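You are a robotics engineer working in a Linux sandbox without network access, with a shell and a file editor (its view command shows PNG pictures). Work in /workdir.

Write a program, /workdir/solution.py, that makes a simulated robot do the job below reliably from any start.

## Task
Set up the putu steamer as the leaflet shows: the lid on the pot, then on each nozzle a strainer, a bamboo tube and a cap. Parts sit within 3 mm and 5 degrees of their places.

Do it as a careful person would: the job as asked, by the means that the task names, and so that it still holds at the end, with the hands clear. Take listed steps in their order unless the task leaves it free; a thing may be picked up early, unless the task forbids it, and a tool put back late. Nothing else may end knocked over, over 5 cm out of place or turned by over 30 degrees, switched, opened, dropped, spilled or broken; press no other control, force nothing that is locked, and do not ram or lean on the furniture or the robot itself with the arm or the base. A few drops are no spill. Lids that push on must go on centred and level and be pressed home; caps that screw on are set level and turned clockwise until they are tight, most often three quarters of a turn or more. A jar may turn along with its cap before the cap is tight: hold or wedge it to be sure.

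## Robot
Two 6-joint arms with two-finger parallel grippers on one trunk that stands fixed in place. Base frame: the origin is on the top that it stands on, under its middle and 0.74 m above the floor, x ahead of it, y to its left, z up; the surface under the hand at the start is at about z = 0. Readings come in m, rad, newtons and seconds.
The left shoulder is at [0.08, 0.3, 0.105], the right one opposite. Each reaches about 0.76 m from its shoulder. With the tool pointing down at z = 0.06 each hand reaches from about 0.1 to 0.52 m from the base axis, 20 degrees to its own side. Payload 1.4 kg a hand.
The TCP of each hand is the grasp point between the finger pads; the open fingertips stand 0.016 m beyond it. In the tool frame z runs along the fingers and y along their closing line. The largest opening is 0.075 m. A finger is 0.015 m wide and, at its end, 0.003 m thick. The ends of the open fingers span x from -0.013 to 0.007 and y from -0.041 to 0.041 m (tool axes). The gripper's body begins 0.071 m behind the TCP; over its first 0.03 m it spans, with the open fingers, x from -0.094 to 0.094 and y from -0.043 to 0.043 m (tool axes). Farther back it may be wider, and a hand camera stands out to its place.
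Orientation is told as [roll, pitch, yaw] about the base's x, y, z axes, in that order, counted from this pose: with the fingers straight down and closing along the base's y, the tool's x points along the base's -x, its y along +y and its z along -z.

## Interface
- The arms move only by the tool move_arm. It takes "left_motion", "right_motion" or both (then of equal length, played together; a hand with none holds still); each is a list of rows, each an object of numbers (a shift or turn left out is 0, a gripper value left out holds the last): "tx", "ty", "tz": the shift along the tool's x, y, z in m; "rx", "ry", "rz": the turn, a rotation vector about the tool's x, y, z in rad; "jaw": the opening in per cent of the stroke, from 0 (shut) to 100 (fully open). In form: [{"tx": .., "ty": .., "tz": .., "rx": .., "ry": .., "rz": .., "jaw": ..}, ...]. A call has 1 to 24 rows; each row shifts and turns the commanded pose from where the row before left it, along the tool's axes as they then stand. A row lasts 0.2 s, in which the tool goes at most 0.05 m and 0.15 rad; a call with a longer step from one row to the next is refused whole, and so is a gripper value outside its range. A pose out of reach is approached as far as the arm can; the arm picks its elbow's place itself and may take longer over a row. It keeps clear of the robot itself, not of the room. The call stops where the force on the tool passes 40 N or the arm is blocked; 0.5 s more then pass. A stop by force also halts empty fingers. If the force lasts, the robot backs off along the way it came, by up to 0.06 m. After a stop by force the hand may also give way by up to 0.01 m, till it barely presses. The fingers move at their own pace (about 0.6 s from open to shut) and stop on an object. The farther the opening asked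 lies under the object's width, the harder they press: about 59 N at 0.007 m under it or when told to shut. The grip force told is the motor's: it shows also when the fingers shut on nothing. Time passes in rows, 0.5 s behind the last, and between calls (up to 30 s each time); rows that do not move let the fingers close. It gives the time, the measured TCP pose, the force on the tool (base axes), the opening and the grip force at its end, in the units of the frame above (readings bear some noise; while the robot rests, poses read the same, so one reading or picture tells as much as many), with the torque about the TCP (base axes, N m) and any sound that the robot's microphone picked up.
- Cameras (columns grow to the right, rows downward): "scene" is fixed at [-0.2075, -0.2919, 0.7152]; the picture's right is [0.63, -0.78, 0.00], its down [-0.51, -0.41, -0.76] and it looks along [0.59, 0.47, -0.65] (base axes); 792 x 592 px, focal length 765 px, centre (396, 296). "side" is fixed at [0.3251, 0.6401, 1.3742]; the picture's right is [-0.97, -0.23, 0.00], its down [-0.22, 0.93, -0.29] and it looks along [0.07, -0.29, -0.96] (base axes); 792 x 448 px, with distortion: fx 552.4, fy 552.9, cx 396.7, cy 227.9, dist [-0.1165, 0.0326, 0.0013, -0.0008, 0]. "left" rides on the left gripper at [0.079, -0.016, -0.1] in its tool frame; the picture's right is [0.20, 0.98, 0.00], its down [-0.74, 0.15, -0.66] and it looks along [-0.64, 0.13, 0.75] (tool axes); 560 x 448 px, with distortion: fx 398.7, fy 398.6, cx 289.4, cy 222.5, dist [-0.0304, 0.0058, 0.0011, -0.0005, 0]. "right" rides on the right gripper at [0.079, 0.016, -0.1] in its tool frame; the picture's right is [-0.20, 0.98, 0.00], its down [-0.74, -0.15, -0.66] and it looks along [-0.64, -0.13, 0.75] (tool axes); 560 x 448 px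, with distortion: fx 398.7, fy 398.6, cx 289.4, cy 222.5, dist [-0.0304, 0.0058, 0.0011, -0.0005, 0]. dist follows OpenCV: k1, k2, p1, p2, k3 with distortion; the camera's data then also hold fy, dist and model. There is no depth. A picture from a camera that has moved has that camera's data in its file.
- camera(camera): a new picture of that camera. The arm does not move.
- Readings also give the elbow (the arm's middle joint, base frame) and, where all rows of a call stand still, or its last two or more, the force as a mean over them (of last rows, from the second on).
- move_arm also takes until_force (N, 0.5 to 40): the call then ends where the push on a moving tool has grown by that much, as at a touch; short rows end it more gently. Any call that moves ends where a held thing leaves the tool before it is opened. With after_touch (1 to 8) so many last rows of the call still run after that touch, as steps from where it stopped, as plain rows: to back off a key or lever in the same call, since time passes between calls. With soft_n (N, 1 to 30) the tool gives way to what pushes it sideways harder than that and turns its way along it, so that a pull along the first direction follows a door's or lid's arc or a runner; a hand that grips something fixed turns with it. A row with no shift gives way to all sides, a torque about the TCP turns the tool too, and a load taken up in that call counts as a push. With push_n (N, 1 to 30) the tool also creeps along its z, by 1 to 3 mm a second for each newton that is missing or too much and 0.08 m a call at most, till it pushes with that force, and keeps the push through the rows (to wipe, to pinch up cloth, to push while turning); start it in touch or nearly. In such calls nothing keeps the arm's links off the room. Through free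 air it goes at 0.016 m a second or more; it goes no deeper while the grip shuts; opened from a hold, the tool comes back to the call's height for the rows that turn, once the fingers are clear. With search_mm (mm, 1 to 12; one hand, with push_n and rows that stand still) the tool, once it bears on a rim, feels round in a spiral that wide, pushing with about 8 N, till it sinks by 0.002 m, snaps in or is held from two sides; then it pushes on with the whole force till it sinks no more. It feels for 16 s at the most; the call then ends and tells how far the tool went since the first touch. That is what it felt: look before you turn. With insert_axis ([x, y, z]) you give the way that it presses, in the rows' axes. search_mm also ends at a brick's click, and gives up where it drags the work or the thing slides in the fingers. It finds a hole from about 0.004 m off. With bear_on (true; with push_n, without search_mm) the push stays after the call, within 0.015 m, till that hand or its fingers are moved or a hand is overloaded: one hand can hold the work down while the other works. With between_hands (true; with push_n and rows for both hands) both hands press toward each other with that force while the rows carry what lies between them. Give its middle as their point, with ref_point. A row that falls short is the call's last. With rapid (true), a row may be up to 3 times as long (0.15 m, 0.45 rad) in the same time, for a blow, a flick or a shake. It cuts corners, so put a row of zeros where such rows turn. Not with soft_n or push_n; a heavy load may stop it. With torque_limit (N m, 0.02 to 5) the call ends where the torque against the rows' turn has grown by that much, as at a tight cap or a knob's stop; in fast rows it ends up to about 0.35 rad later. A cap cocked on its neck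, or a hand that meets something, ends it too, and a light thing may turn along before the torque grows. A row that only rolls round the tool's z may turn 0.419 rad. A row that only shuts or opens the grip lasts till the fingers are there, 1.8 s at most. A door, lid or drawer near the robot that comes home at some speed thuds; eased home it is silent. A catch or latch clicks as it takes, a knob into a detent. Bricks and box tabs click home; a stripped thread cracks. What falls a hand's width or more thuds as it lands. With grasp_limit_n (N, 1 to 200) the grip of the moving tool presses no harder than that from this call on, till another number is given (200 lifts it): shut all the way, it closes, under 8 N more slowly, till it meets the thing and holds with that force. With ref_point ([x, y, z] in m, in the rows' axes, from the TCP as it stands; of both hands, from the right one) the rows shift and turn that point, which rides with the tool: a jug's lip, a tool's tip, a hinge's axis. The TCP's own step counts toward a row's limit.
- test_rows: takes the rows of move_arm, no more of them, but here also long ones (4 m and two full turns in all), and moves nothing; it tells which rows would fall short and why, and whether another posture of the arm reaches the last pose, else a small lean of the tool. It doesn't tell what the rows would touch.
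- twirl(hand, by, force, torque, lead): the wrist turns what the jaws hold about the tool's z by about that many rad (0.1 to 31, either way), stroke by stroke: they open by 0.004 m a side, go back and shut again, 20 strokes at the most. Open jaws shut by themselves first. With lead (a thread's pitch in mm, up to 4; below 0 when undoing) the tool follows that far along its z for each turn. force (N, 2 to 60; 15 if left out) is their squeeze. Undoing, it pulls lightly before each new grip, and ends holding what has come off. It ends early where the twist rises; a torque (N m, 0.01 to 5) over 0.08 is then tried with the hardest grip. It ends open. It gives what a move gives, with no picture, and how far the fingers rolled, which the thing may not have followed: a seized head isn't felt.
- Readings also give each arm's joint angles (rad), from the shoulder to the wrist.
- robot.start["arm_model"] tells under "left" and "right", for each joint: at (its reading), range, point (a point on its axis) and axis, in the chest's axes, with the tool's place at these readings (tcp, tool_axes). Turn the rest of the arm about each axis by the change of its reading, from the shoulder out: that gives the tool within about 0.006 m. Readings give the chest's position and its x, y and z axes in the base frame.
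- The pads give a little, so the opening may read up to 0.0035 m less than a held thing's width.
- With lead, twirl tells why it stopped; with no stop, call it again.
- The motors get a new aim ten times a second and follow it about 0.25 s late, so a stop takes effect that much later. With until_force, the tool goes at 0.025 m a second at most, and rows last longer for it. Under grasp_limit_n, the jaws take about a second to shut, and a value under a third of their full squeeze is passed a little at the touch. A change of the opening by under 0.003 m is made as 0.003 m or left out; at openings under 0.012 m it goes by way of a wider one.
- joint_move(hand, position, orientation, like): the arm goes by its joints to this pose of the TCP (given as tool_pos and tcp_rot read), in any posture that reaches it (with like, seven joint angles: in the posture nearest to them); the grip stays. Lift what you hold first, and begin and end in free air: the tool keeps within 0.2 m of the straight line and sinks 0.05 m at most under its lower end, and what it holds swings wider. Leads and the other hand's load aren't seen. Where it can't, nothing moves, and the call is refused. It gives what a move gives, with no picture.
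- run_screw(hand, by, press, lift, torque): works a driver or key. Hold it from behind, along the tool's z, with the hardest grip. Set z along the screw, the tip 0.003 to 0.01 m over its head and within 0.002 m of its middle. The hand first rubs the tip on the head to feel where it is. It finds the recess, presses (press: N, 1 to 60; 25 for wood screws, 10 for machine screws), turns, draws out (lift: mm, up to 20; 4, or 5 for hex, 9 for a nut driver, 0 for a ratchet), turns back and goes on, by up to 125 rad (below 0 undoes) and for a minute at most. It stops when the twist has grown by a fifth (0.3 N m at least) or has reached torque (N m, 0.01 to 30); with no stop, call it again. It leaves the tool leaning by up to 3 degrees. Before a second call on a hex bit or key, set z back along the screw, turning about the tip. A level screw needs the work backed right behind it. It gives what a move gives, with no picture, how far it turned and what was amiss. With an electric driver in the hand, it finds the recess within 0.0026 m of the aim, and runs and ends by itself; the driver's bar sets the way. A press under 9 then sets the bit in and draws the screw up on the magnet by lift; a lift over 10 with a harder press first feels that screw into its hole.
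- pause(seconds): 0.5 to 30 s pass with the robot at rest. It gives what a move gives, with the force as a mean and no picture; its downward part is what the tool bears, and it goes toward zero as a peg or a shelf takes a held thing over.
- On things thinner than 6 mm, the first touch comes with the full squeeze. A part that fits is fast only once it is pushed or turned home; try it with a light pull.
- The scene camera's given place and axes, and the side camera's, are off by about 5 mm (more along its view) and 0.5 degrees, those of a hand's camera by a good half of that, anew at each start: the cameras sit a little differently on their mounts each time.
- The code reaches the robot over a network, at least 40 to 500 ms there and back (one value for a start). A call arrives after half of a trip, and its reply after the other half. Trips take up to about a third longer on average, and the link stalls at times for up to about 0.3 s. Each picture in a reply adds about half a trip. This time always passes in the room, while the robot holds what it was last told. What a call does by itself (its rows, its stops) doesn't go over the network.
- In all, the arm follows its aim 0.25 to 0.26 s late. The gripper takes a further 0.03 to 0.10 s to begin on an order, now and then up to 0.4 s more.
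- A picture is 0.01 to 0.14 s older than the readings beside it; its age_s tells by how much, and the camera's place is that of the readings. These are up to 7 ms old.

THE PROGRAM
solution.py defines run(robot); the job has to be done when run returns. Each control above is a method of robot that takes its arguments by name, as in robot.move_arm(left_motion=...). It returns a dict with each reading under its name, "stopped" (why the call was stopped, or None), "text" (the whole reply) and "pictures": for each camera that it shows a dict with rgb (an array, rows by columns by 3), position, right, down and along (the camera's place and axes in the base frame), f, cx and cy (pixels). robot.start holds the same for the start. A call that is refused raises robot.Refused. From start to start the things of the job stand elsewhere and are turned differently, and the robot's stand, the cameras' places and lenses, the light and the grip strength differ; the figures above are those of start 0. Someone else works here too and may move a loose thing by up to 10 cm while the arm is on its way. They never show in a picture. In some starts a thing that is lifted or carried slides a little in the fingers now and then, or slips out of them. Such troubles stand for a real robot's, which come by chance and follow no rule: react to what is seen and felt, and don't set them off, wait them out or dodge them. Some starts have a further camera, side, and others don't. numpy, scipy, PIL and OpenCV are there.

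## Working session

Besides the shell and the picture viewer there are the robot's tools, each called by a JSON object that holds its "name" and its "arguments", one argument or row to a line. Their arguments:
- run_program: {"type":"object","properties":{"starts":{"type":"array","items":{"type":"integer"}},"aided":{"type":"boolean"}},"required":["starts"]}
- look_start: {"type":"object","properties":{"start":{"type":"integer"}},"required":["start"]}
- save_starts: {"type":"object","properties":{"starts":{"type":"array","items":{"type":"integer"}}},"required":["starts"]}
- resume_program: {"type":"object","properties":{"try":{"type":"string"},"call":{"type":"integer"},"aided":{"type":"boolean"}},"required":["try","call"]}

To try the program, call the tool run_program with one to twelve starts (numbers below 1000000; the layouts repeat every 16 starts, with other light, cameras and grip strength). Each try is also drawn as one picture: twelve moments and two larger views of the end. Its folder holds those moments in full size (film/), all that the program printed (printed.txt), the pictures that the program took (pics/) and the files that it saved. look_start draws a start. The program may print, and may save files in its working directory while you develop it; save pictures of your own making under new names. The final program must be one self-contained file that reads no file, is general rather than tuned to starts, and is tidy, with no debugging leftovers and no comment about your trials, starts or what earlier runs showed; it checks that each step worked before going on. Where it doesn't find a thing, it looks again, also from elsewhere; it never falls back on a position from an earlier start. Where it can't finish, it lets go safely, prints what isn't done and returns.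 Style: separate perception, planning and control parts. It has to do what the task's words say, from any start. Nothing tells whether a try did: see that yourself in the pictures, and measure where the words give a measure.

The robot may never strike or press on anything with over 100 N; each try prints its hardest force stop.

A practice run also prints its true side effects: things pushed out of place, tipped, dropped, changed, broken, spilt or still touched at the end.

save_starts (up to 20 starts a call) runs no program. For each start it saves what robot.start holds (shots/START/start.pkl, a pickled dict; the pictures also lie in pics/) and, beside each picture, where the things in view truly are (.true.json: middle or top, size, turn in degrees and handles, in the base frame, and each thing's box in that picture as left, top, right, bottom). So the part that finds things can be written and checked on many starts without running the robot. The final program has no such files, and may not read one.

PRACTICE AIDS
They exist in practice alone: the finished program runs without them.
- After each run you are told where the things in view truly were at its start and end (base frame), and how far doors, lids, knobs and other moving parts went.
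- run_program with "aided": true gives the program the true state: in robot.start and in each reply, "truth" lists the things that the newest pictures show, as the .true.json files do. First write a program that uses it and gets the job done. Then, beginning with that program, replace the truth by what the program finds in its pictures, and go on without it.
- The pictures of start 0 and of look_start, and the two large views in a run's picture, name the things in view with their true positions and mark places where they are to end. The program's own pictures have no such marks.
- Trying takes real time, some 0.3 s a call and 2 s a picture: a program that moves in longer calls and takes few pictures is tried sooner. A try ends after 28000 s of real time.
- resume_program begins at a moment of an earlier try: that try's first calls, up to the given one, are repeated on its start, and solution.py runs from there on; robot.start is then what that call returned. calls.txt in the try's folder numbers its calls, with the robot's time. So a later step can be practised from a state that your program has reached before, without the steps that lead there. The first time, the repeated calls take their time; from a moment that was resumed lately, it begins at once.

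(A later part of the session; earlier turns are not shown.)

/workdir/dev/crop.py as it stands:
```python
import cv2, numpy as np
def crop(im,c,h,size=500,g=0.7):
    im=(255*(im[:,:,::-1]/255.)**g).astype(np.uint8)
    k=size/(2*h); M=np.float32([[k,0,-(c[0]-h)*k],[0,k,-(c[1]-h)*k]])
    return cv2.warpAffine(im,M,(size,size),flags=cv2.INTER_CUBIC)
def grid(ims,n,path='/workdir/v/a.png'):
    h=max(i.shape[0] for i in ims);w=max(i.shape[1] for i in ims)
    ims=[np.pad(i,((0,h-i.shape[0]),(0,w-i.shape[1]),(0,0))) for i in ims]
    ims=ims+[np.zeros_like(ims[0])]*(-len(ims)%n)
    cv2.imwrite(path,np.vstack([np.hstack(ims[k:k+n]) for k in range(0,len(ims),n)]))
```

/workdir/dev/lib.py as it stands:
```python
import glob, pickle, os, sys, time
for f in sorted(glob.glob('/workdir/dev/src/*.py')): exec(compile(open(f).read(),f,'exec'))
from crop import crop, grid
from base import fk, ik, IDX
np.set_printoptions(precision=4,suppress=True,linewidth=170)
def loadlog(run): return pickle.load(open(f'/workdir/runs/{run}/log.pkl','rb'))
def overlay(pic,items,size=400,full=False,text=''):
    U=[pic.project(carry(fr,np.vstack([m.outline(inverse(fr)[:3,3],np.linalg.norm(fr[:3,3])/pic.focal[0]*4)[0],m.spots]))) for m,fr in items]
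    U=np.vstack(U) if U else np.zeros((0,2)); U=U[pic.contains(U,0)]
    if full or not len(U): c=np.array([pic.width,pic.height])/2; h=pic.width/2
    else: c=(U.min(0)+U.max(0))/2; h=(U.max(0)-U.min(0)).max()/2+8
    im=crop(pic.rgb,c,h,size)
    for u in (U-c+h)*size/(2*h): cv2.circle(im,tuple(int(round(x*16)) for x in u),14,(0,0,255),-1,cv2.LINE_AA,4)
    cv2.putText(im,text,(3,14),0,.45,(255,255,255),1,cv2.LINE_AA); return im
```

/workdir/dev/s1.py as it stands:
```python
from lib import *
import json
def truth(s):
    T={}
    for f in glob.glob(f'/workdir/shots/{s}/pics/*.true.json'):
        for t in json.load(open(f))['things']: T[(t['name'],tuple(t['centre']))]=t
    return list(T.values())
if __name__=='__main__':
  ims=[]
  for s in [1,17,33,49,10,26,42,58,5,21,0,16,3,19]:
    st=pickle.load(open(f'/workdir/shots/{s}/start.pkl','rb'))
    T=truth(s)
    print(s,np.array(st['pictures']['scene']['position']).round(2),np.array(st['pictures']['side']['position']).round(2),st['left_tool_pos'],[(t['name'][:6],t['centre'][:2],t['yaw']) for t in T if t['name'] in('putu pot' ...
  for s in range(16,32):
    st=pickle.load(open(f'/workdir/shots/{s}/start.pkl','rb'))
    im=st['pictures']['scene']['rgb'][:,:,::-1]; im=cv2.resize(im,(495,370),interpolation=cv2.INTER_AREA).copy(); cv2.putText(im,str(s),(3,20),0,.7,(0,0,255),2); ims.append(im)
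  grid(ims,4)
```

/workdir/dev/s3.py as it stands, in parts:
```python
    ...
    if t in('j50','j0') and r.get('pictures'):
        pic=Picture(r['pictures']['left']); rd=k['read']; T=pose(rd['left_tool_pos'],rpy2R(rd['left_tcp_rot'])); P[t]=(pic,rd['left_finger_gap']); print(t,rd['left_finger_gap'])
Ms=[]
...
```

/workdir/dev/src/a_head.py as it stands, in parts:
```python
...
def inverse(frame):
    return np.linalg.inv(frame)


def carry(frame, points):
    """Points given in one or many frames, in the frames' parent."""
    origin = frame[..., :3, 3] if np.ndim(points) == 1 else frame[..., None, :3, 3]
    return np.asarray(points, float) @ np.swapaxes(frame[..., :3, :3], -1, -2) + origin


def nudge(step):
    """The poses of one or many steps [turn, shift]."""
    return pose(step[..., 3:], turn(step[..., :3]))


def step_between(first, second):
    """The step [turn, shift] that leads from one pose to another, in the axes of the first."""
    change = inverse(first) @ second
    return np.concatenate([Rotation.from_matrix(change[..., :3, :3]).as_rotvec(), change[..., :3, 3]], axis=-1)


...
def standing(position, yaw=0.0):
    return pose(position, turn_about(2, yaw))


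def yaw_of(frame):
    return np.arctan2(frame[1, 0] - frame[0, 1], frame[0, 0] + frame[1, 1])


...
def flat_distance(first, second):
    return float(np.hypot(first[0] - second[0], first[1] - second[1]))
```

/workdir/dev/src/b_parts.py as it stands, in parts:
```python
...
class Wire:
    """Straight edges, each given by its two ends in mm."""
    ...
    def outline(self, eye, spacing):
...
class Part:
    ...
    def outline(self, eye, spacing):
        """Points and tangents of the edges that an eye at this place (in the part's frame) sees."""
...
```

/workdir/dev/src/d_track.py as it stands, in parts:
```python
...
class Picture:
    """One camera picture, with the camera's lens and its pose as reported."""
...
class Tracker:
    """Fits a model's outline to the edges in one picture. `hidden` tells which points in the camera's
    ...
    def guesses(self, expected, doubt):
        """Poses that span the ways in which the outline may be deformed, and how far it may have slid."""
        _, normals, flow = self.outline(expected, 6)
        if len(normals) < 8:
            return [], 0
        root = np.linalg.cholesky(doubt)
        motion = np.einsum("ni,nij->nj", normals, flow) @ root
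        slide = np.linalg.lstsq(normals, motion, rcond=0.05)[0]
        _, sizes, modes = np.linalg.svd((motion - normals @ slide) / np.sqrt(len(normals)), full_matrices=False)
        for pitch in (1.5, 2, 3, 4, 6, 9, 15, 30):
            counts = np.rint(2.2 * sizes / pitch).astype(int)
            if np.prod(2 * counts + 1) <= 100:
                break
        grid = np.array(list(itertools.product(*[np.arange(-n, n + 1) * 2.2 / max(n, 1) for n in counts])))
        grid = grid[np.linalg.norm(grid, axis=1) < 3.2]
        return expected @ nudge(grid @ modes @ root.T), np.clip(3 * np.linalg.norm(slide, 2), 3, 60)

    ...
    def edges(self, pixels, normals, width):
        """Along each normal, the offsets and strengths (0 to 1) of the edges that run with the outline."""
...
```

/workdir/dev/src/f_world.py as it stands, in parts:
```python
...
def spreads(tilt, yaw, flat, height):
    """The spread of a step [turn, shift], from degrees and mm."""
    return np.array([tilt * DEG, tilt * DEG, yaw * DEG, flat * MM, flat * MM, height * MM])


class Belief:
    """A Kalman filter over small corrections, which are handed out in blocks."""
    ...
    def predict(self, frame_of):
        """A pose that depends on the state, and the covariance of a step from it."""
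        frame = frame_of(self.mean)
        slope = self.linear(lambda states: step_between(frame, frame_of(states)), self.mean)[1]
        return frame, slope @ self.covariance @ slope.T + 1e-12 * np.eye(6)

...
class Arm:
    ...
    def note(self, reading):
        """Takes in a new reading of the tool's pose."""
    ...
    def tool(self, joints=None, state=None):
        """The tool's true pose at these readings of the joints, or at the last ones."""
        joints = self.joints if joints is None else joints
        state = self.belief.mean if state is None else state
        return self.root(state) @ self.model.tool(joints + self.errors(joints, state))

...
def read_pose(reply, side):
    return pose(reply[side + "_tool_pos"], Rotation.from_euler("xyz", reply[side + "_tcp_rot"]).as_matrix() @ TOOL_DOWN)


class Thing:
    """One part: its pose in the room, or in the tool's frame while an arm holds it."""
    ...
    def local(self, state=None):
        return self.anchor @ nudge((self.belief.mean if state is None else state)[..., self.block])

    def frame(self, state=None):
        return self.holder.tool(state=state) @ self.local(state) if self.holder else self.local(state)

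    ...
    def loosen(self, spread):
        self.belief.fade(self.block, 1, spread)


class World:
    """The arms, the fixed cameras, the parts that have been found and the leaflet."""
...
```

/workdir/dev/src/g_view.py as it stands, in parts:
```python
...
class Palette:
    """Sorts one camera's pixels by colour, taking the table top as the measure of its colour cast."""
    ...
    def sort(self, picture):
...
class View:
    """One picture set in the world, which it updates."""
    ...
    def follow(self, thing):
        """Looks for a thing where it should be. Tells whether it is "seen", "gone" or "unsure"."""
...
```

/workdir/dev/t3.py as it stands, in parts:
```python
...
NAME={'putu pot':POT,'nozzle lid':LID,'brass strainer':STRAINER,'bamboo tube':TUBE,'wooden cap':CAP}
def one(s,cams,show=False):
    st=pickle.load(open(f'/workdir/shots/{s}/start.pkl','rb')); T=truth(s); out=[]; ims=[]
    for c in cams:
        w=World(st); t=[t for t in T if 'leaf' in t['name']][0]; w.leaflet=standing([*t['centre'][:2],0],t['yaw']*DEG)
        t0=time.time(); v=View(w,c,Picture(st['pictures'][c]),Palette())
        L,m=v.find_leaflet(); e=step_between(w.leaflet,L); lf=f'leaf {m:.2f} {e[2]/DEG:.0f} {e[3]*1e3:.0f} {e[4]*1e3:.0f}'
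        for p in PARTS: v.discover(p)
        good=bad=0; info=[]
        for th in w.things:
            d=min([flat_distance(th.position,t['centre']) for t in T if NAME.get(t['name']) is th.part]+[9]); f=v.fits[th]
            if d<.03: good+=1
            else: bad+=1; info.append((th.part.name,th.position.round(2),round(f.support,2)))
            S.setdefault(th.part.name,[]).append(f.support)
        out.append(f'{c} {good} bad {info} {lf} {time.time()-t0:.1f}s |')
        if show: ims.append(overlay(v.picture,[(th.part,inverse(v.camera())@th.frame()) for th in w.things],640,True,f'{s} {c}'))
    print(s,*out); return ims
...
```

```bash
cd /workdir/dev; cat > t4.py <<'E'
from lib import *
from t3 import NAME
from s1 import truth
run=sys.argv[1]; want=sys.argv[2].split(',')
log=loadlog(run); st=log[0][1]; w=World(st); pal=Palette()
def put(T):
    for t in T:
        p=NAME.get(t['name'])
        if p is None: w.leaflet=standing([*t['centre'][:2],0],t['yaw']*DEG); continue
        th=Thing(p,w.belief,standing([*t['centre'][:2],0],(t['yaw']+90)*DEG),spreads(.1,2 if p.period else .01,1,.3)); w.things.append(th)
    w.things.sort(key=lambda t:PARTS.index(t.part))
put(st.get('truth') or truth(0)); ims=[]; arm=w.arms['left']; held=None
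for tag,r,k in log[1:]:
    if 'left_finger_gap' in r: arm.opening=r['left_finger_gap']
    if not r.get('pictures') or 'left' not in r['pictures']: continue
    pic=Picture(r['pictures']['left']); arm.note(pic.reported@inverse(arm.mount)); t0=time.time()
    if tag.endswith('_grip'):
        held=min([t for t in w.things if t.part.name==tag.split('_')[0]],key=lambda t:flat_distance(t.position,arm.tool()[:3,3])); held.put(held.frame(),spreads(2,2 if held.part.period else .01,2,2),arm)
    if tag.endswith('_lift'): arm.load=held.part.mass
    if held and not tag.endswith('_rel'): held.loosen(spreads(1,0,1,1))
    if tag.endswith('_rel'): arm.load=0; held.put(standing(held.position*[1,1,0],yaw_of(held.frame())),spreads(.1,3 if held.part.period else .01,4,.3)); held=None
    v=View(w,'left',pic,pal); out=[]
    for th in w.things:
        v.last=None; w.belief.surprise=-1; res=v.follow(th)
        if v.last and v.last.count:
            out.append(f'{th.part.name[:3]}:{res[0]} {v.last.support:.2f}/{v.last.count}/{v.last.spots}/x{w.belief.surprise:.0f}')
            if tag in want and th.part.name[:3]==tag[:3] and (th is held or flat_distance(th.position,arm.tool()[:3,3])<.07): ims.append(overlay(pic,[(th.part,v.last.frame)],480,text=tag))
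    print(tag,f'{time.time()-t0:.1f}s',*out, '' if not held else (held.local()[:3,3]*1e3).round(1))
x=w.belief.mean; sd=np.sqrt(np.diag(w.belief.covariance))
for n in('offsets','sag','footing','seat'): b=getattr(arm,n); print(n,x[b],sd[b])
if ims: grid(ims,4)
E
python t4.py 003_start0 strainer_pre,strainer_at,cap_pre,cap_at,cap_lift,tube_pre,tube_at,tube_lift,lid_pre,lid_lift,cap_rel,tube_rel
```

```text
strainer_pre 0.1s lid:u 0.64/55/0/x-1 
strainer_at 0.2s lid:u 1.00/14/0/x-1 str:u 0.09/198/0/x-1 
strainer_grip 0.4s lid:u 0.77/161/0/x-1 str:u 0.36/130/0/x-1 str:u 0.11/103/0/x-1 [ 5.1 -2.  10.3]
strainer_lift 0.3s lid:s 0.77/194/0/x6 str:u 0.30/79/0/x-1 str:u 0.89/22/18/x-1 [ 5.1 -2.  10.3]
strainer_back 0.2s lid:s 0.75/182/0/x2 str:u 0.07/104/0/x-1 [ 5.1 -2.  10.3]
strainer_down 0.1s lid:u 0.77/137/0/x-1 str:u 0.03/88/0/x-1 [ 5.1 -2.  10.3]
strainer_rel 0.1s lid:u 1.00/12/0/x-1 str:g 0.18/129/0/x-1 str:s 0.96/86/19/x3 
cap_pre 0.2s pot:u 0.75/38/0/x-1 tub:s 0.80/259/0/x19 tub:u 0.97/15/0/x-1 cap:s 0.83/247/0/x2 
cap_at 0.1s tub:s 0.74/164/0/x19 cap:s 0.85/293/0/x5 
cap_grip 0.2s tub:s 0.76/169/0/x16 cap:s 0.88/220/0/x13 [-2.  -5.5 35. ]
cap_lift 0.2s pot:u 0.59/160/0/x-1 tub:s 0.86/186/0/x18 tub:s 0.57/161/0/x5 cap:s 0.89/208/0/x0 cap:s 0.66/39/0/x2 [-1.2 -5.5 35.5]
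cap_back 0.2s pot:u 0.57/32/0/x-1 tub:s 0.80/199/0/x3 tub:u 0.73/17/0/x-1 cap:s 0.88/209/0/x0 [-1.  -5.3 35.6]
cap_down 0.2s pot:u 0.68/20/0/x-1 tub:s 0.74/157/0/x17 cap:s 0.87/208/0/x0 [-1.  -5.5 35.6]
cap_rel 0.2s tub:s 0.72/160/0/x8 cap:s 0.85/286/0/x4 
tube_pre 0.2s lid:s 0.72/367/0/x2 pot:u 0.72/43/0/x-1 tub:s 0.78/357/0/x14 str:s 0.96/66/19/x2 
tube_at 0.2s lid:s 0.77/361/0/x1 tub:s 0.75/481/0/x8 
tube_grip 0.4s lid:s 0.76/253/0/x3 pot:u 0.67/56/0/x-1 tub:s 0.78/473/0/x1 [27.2 -3.1 62. ]
tube_lift 0.4s lid:u 0.76/37/0/x-1 pot:s 0.78/136/0/x1 tub:s 0.74/470/0/x0 str:g 0.08/56/0/x-1 str:u 0.99/16/0/x-1 [27.1 -3.1 62.1]
tube_back 0.3s lid:s 0.71/264/0/x1 pot:u 0.66/73/0/x-1 tub:s 0.77/472/0/x0 [27.  -3.  62.1]
tube_down 0.3s lid:s 0.74/256/0/x1 pot:u 0.64/58/0/x-1 tub:s 0.77/472/0/x0 [27.1 -2.9 62. ]
tube_rel 0.3s lid:s 0.76/361/0/x1 tub:s 0.75/484/0/x1 
lid_pre 0.2s lid:s 0.75/542/0/x9 
lid_at 0.2s lid:s 0.75/583/0/x2 
lid_grip 0.4s lid:s 0.74/722/0/x0 [26.4 -2.  25.5]
lid_lift 0.3s lid:s 0.71/718/0/x8 [25.4 -2.2 26.2]
lid_back 0.2s lid:g 0.04/696/0/x-1 [25.4 -2.2 26.2]
lid_down 0.5s lid:g 0.05/696/0/x-1 [25.4 -2.2 26.2]
lid_rel 0.3s lid:g 0.03/564/0/x-1 
j50 0.1s 
j25 0.1s 
j0 0.0s 
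offsets [-0.0065 -0.0047 -0.005   0.0558 -0.0122  0.0224] [0.0075 0.0058 0.0103 0.0051 0.0035 0.006 ]
sag [ 0.     -0.002  -0.0037  0.0032 -0.0012  0.    ] [0.     0.0003 0.002  0.0047 0.0069 0.007 ]
footing [ 0.0033 -0.0014 -0.      0.0116  0.0026 -0.0022] [0.0024 0.0044 0.0068 0.001  0.0011 0.0011]
seat [ 0.0093  0.0031 -0.0055  0.0017 -0.0021 -0.0036] [0.0027 0.0042 0.0044 0.0008 0.0008 0.0006]
```

View /workdir/v/a.png

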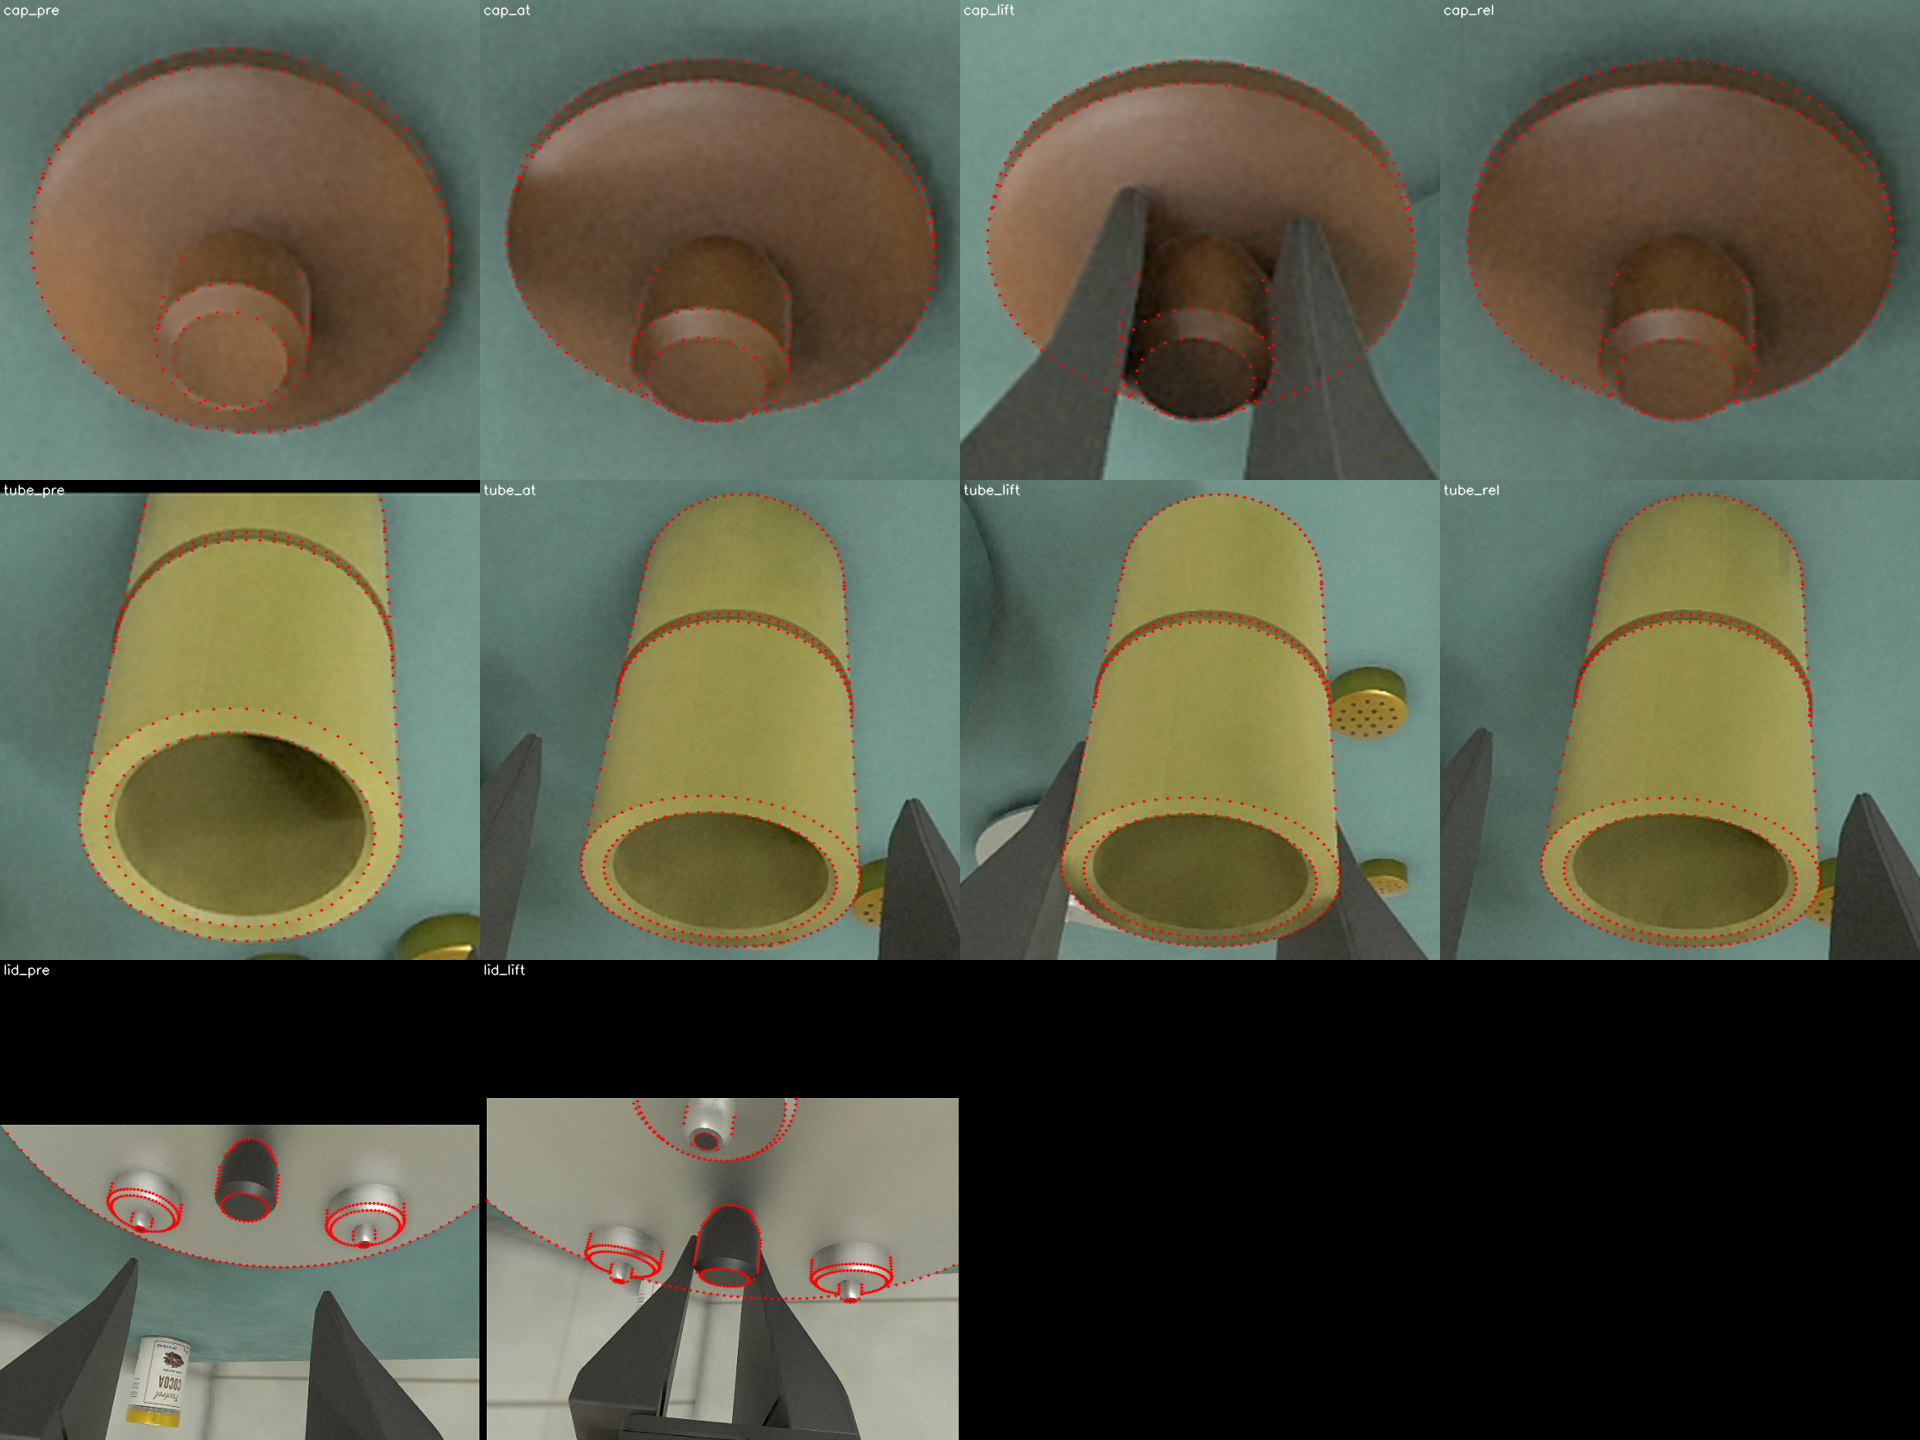

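```bash
cd /workdir/dev; cat > t5.py <<'E'
from lib import *
P=[]
for s in list(range(32))+[33,42,49,58]:
    st=pickle.load(open(f'/workdir/shots/{s}/start.pkl','rb'))
    for side in('left','right'):
        pic=Picture(st['pictures'][side]); P.append((pic,inverse(read_pose(st,side))@pic.reported,1 if side=='left' else -1,st[side+'_finger_gap']))
print(set(p[3] for p in P))
E=np.array([[(7,-41,13),(7,-43.5,-10)],[(7,-45.5,-15),(7,-58,-44)],[(-14,-37.5,10),(-52,-37.5,-40)],[(7,-38,16),(7,-40,16)],[(4,-37.5,16),(-9,-37.5,16)],
            [(7,41,13),(7,43.5,-10)],[(7,45.5,-15),(7,58,-44)],[(-14,37.5,10),(-52,37.5,-40)],[(7,38,16),(7,40,16)],[(4,37.5,16),(-9,37.5,16)]],float)
doubt=np.diag(spreads(.35,.35,2.5,2.5)**2); none=lambda p:np.zeros(len(p),bool)
for it in range(7):
    res=[[] for _ in E]; steps=[]; sup=[]; F=[]
    for pic,M,sg,gap in P:
        W=Wire(E*[1,sg,1]); J=np.linalg.inv(M)
        # doubt in tool frame
        b=Belief(); blk=b.add(spreads(.35,.35,2.5,2.5)); ex,d=b.predict(lambda s:inverse(M@nudge(s[...,blk])))
        f=Tracker(pic,W,none).fit(ex,d); sup.append(f.support); F.append(f)
        if f.support<(.3 if it<2 else .55): continue
        c=step_between(ex,f.frame); steps.append(c*([1]*6 if sg==1 else [-1,1,-1,1,-1,1]))
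        for k,e in enumerate(E*[1,sg,1]):
            tr=Tracker(pic,Wire([e]),none); px,n,fl=tr.outline(f.frame,1.5)
            if len(px)<2: continue
            pl,stg=tr.edges(px,n,6 if it<3 else 3); j=(stg*np.exp(-.5*(pl/3)**2)).argmax(1); i=np.arange(len(px))
            mot=np.einsum('ni,nij->nj',n,fl)[:,3:]*[1,sg,1]*1e-3; t=(i+.5)/len(px)
            res[k]+=[(t[a],pl[a,j[a]],*mot[a]) for a in i if stg[a,j[a]]>.6]
    rms=[]
    for k in range(len(E)):
        R=np.array(res[k]); ax=2 if k%5==3 else 1; A=np.c_[(1-R[:,0])*R[:,2+ax],R[:,0]*R[:,2+ax]]; wt=np.ones(len(R))
        if k%5==3: A=A.sum(1,keepdims=True)
        for _ in range(8): x=np.linalg.lstsq(A*wt[:,None],R[:,1]*wt,rcond=None)[0]; r=R[:,1]-A@x; wt=1/np.sqrt(1+(r/.5)**2)
        E[k,:,ax]+=x; rms.append(np.median(np.abs(r)))
    steps=np.array(steps); m=steps.mean(0); E=carry(nudge(m),E.reshape(-1,3)*1e-3).reshape(E.shape)*1e3
    print(it,len(steps),np.percentile(sup,[0,10,50]).round(2),np.round(rms,2),(m*1e3).round(1),(steps.std(0)*1e3).round(1))
print(E.round(1).tolist()); pickle.dump(E,open('fing.pkl','wb'))
o=np.argsort(sup); grid([overlay(P[i][0],[(Wire(E*[1,P[i][2],1]),F[i].frame)],620,text=str(round(sup[i],2))) for i in (o[0],o[2],o[6],o[20],o[40],o[60])],3)
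E
python t5.py
```

```text
{0.075, 0.0749, 0.0751}
0 72 [0.44 0.59 0.63] [0.2  0.21 0.19 0.42 0.28 0.15 0.1  0.15 1.99 0.36] [  5.7 -29.   30.    0.7   1.   -4.1] [10.4 13.9 20.6  2.3  1.9  2.9]
1 72 [0.5  0.87 0.92] [0.08 0.07 0.11 0.36 0.28 0.12 0.06 0.11 0.27 0.42] [ 2.7 -3.6  8.7  0.3  0.1 -0.6] [4.  3.5 4.1 2.6 1.8 2.7]
2 71 [0.51 0.88 0.93] [0.08 0.07 0.11 0.35 0.27 0.12 0.06 0.11 0.2  0.43] [-0.3  0.  -0.6 -0.1 -0.   0. ] [3.4 3.1 3.3 2.5 1.7 2.7]
3 71 [0.5  0.88 0.93] [0.08 0.07 0.11 0.35 0.27 0.12 0.06 0.11 0.21 0.43] [-0.   0.1 -0.1  0.  -0.  -0. ] [3.4 3.1 3.3 2.5 1.7 2.7]
4 71 [0.5  0.88 0.93] [0.08 0.07 0.11 0.35 0.27 0.12 0.06 0.11 0.22 0.43] [-0.   0.1 -0.1  0.  -0.  -0. ] [3.4 3.1 3.3 2.5 1.7 2.7]
5 71 [0.51 0.88 0.93] [0.08 0.07 0.11 0.35 0.27 0.12 0.06 0.11 0.21 0.43] [-0.   0.1 -0.1  0.  -0.  -0. ] [3.4 3.1 3.3 2.5 1.7 2.7]
6 71 [0.5  0.88 0.93] [0.08 0.07 0.11 0.35 0.27 0.12 0.06 0.11 0.21 0.43] [ 0.   0.1 -0.1  0.  -0.  -0. ] [3.4 3.1 3.3 2.5 1.7 2.7]
[[[8.9, -39.5, 8.3], [9.8, -43.0, -14.8]], [[10.0, -44.6, -19.8], [11.4, -55.5, -48.8]], [[-12.1, -36.7, 4.6], [-48.4, -38.3, -46.6]], [[8.8, -36.8, 11.1], [8.8, -38.8, 11.1]], [[5.7, -36.3, 11.2], [-7.3, -36.8, 10.8]], [[5.9, 41.7, 8.9], [6.5, 45.2, -14.1]], [[6.6, 47.7, -19.1], [7.1, 59.0, -48.0]], [[-14.9, 37.6, 5.2], [-51.3, 37.5, -46.0]], [[5.8, 39.1, 15.9], [5.7, 41.1, 16.0]], [[3.1, 35.0, 11.7], [-10.1, 37.7, 11.3]]]
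```

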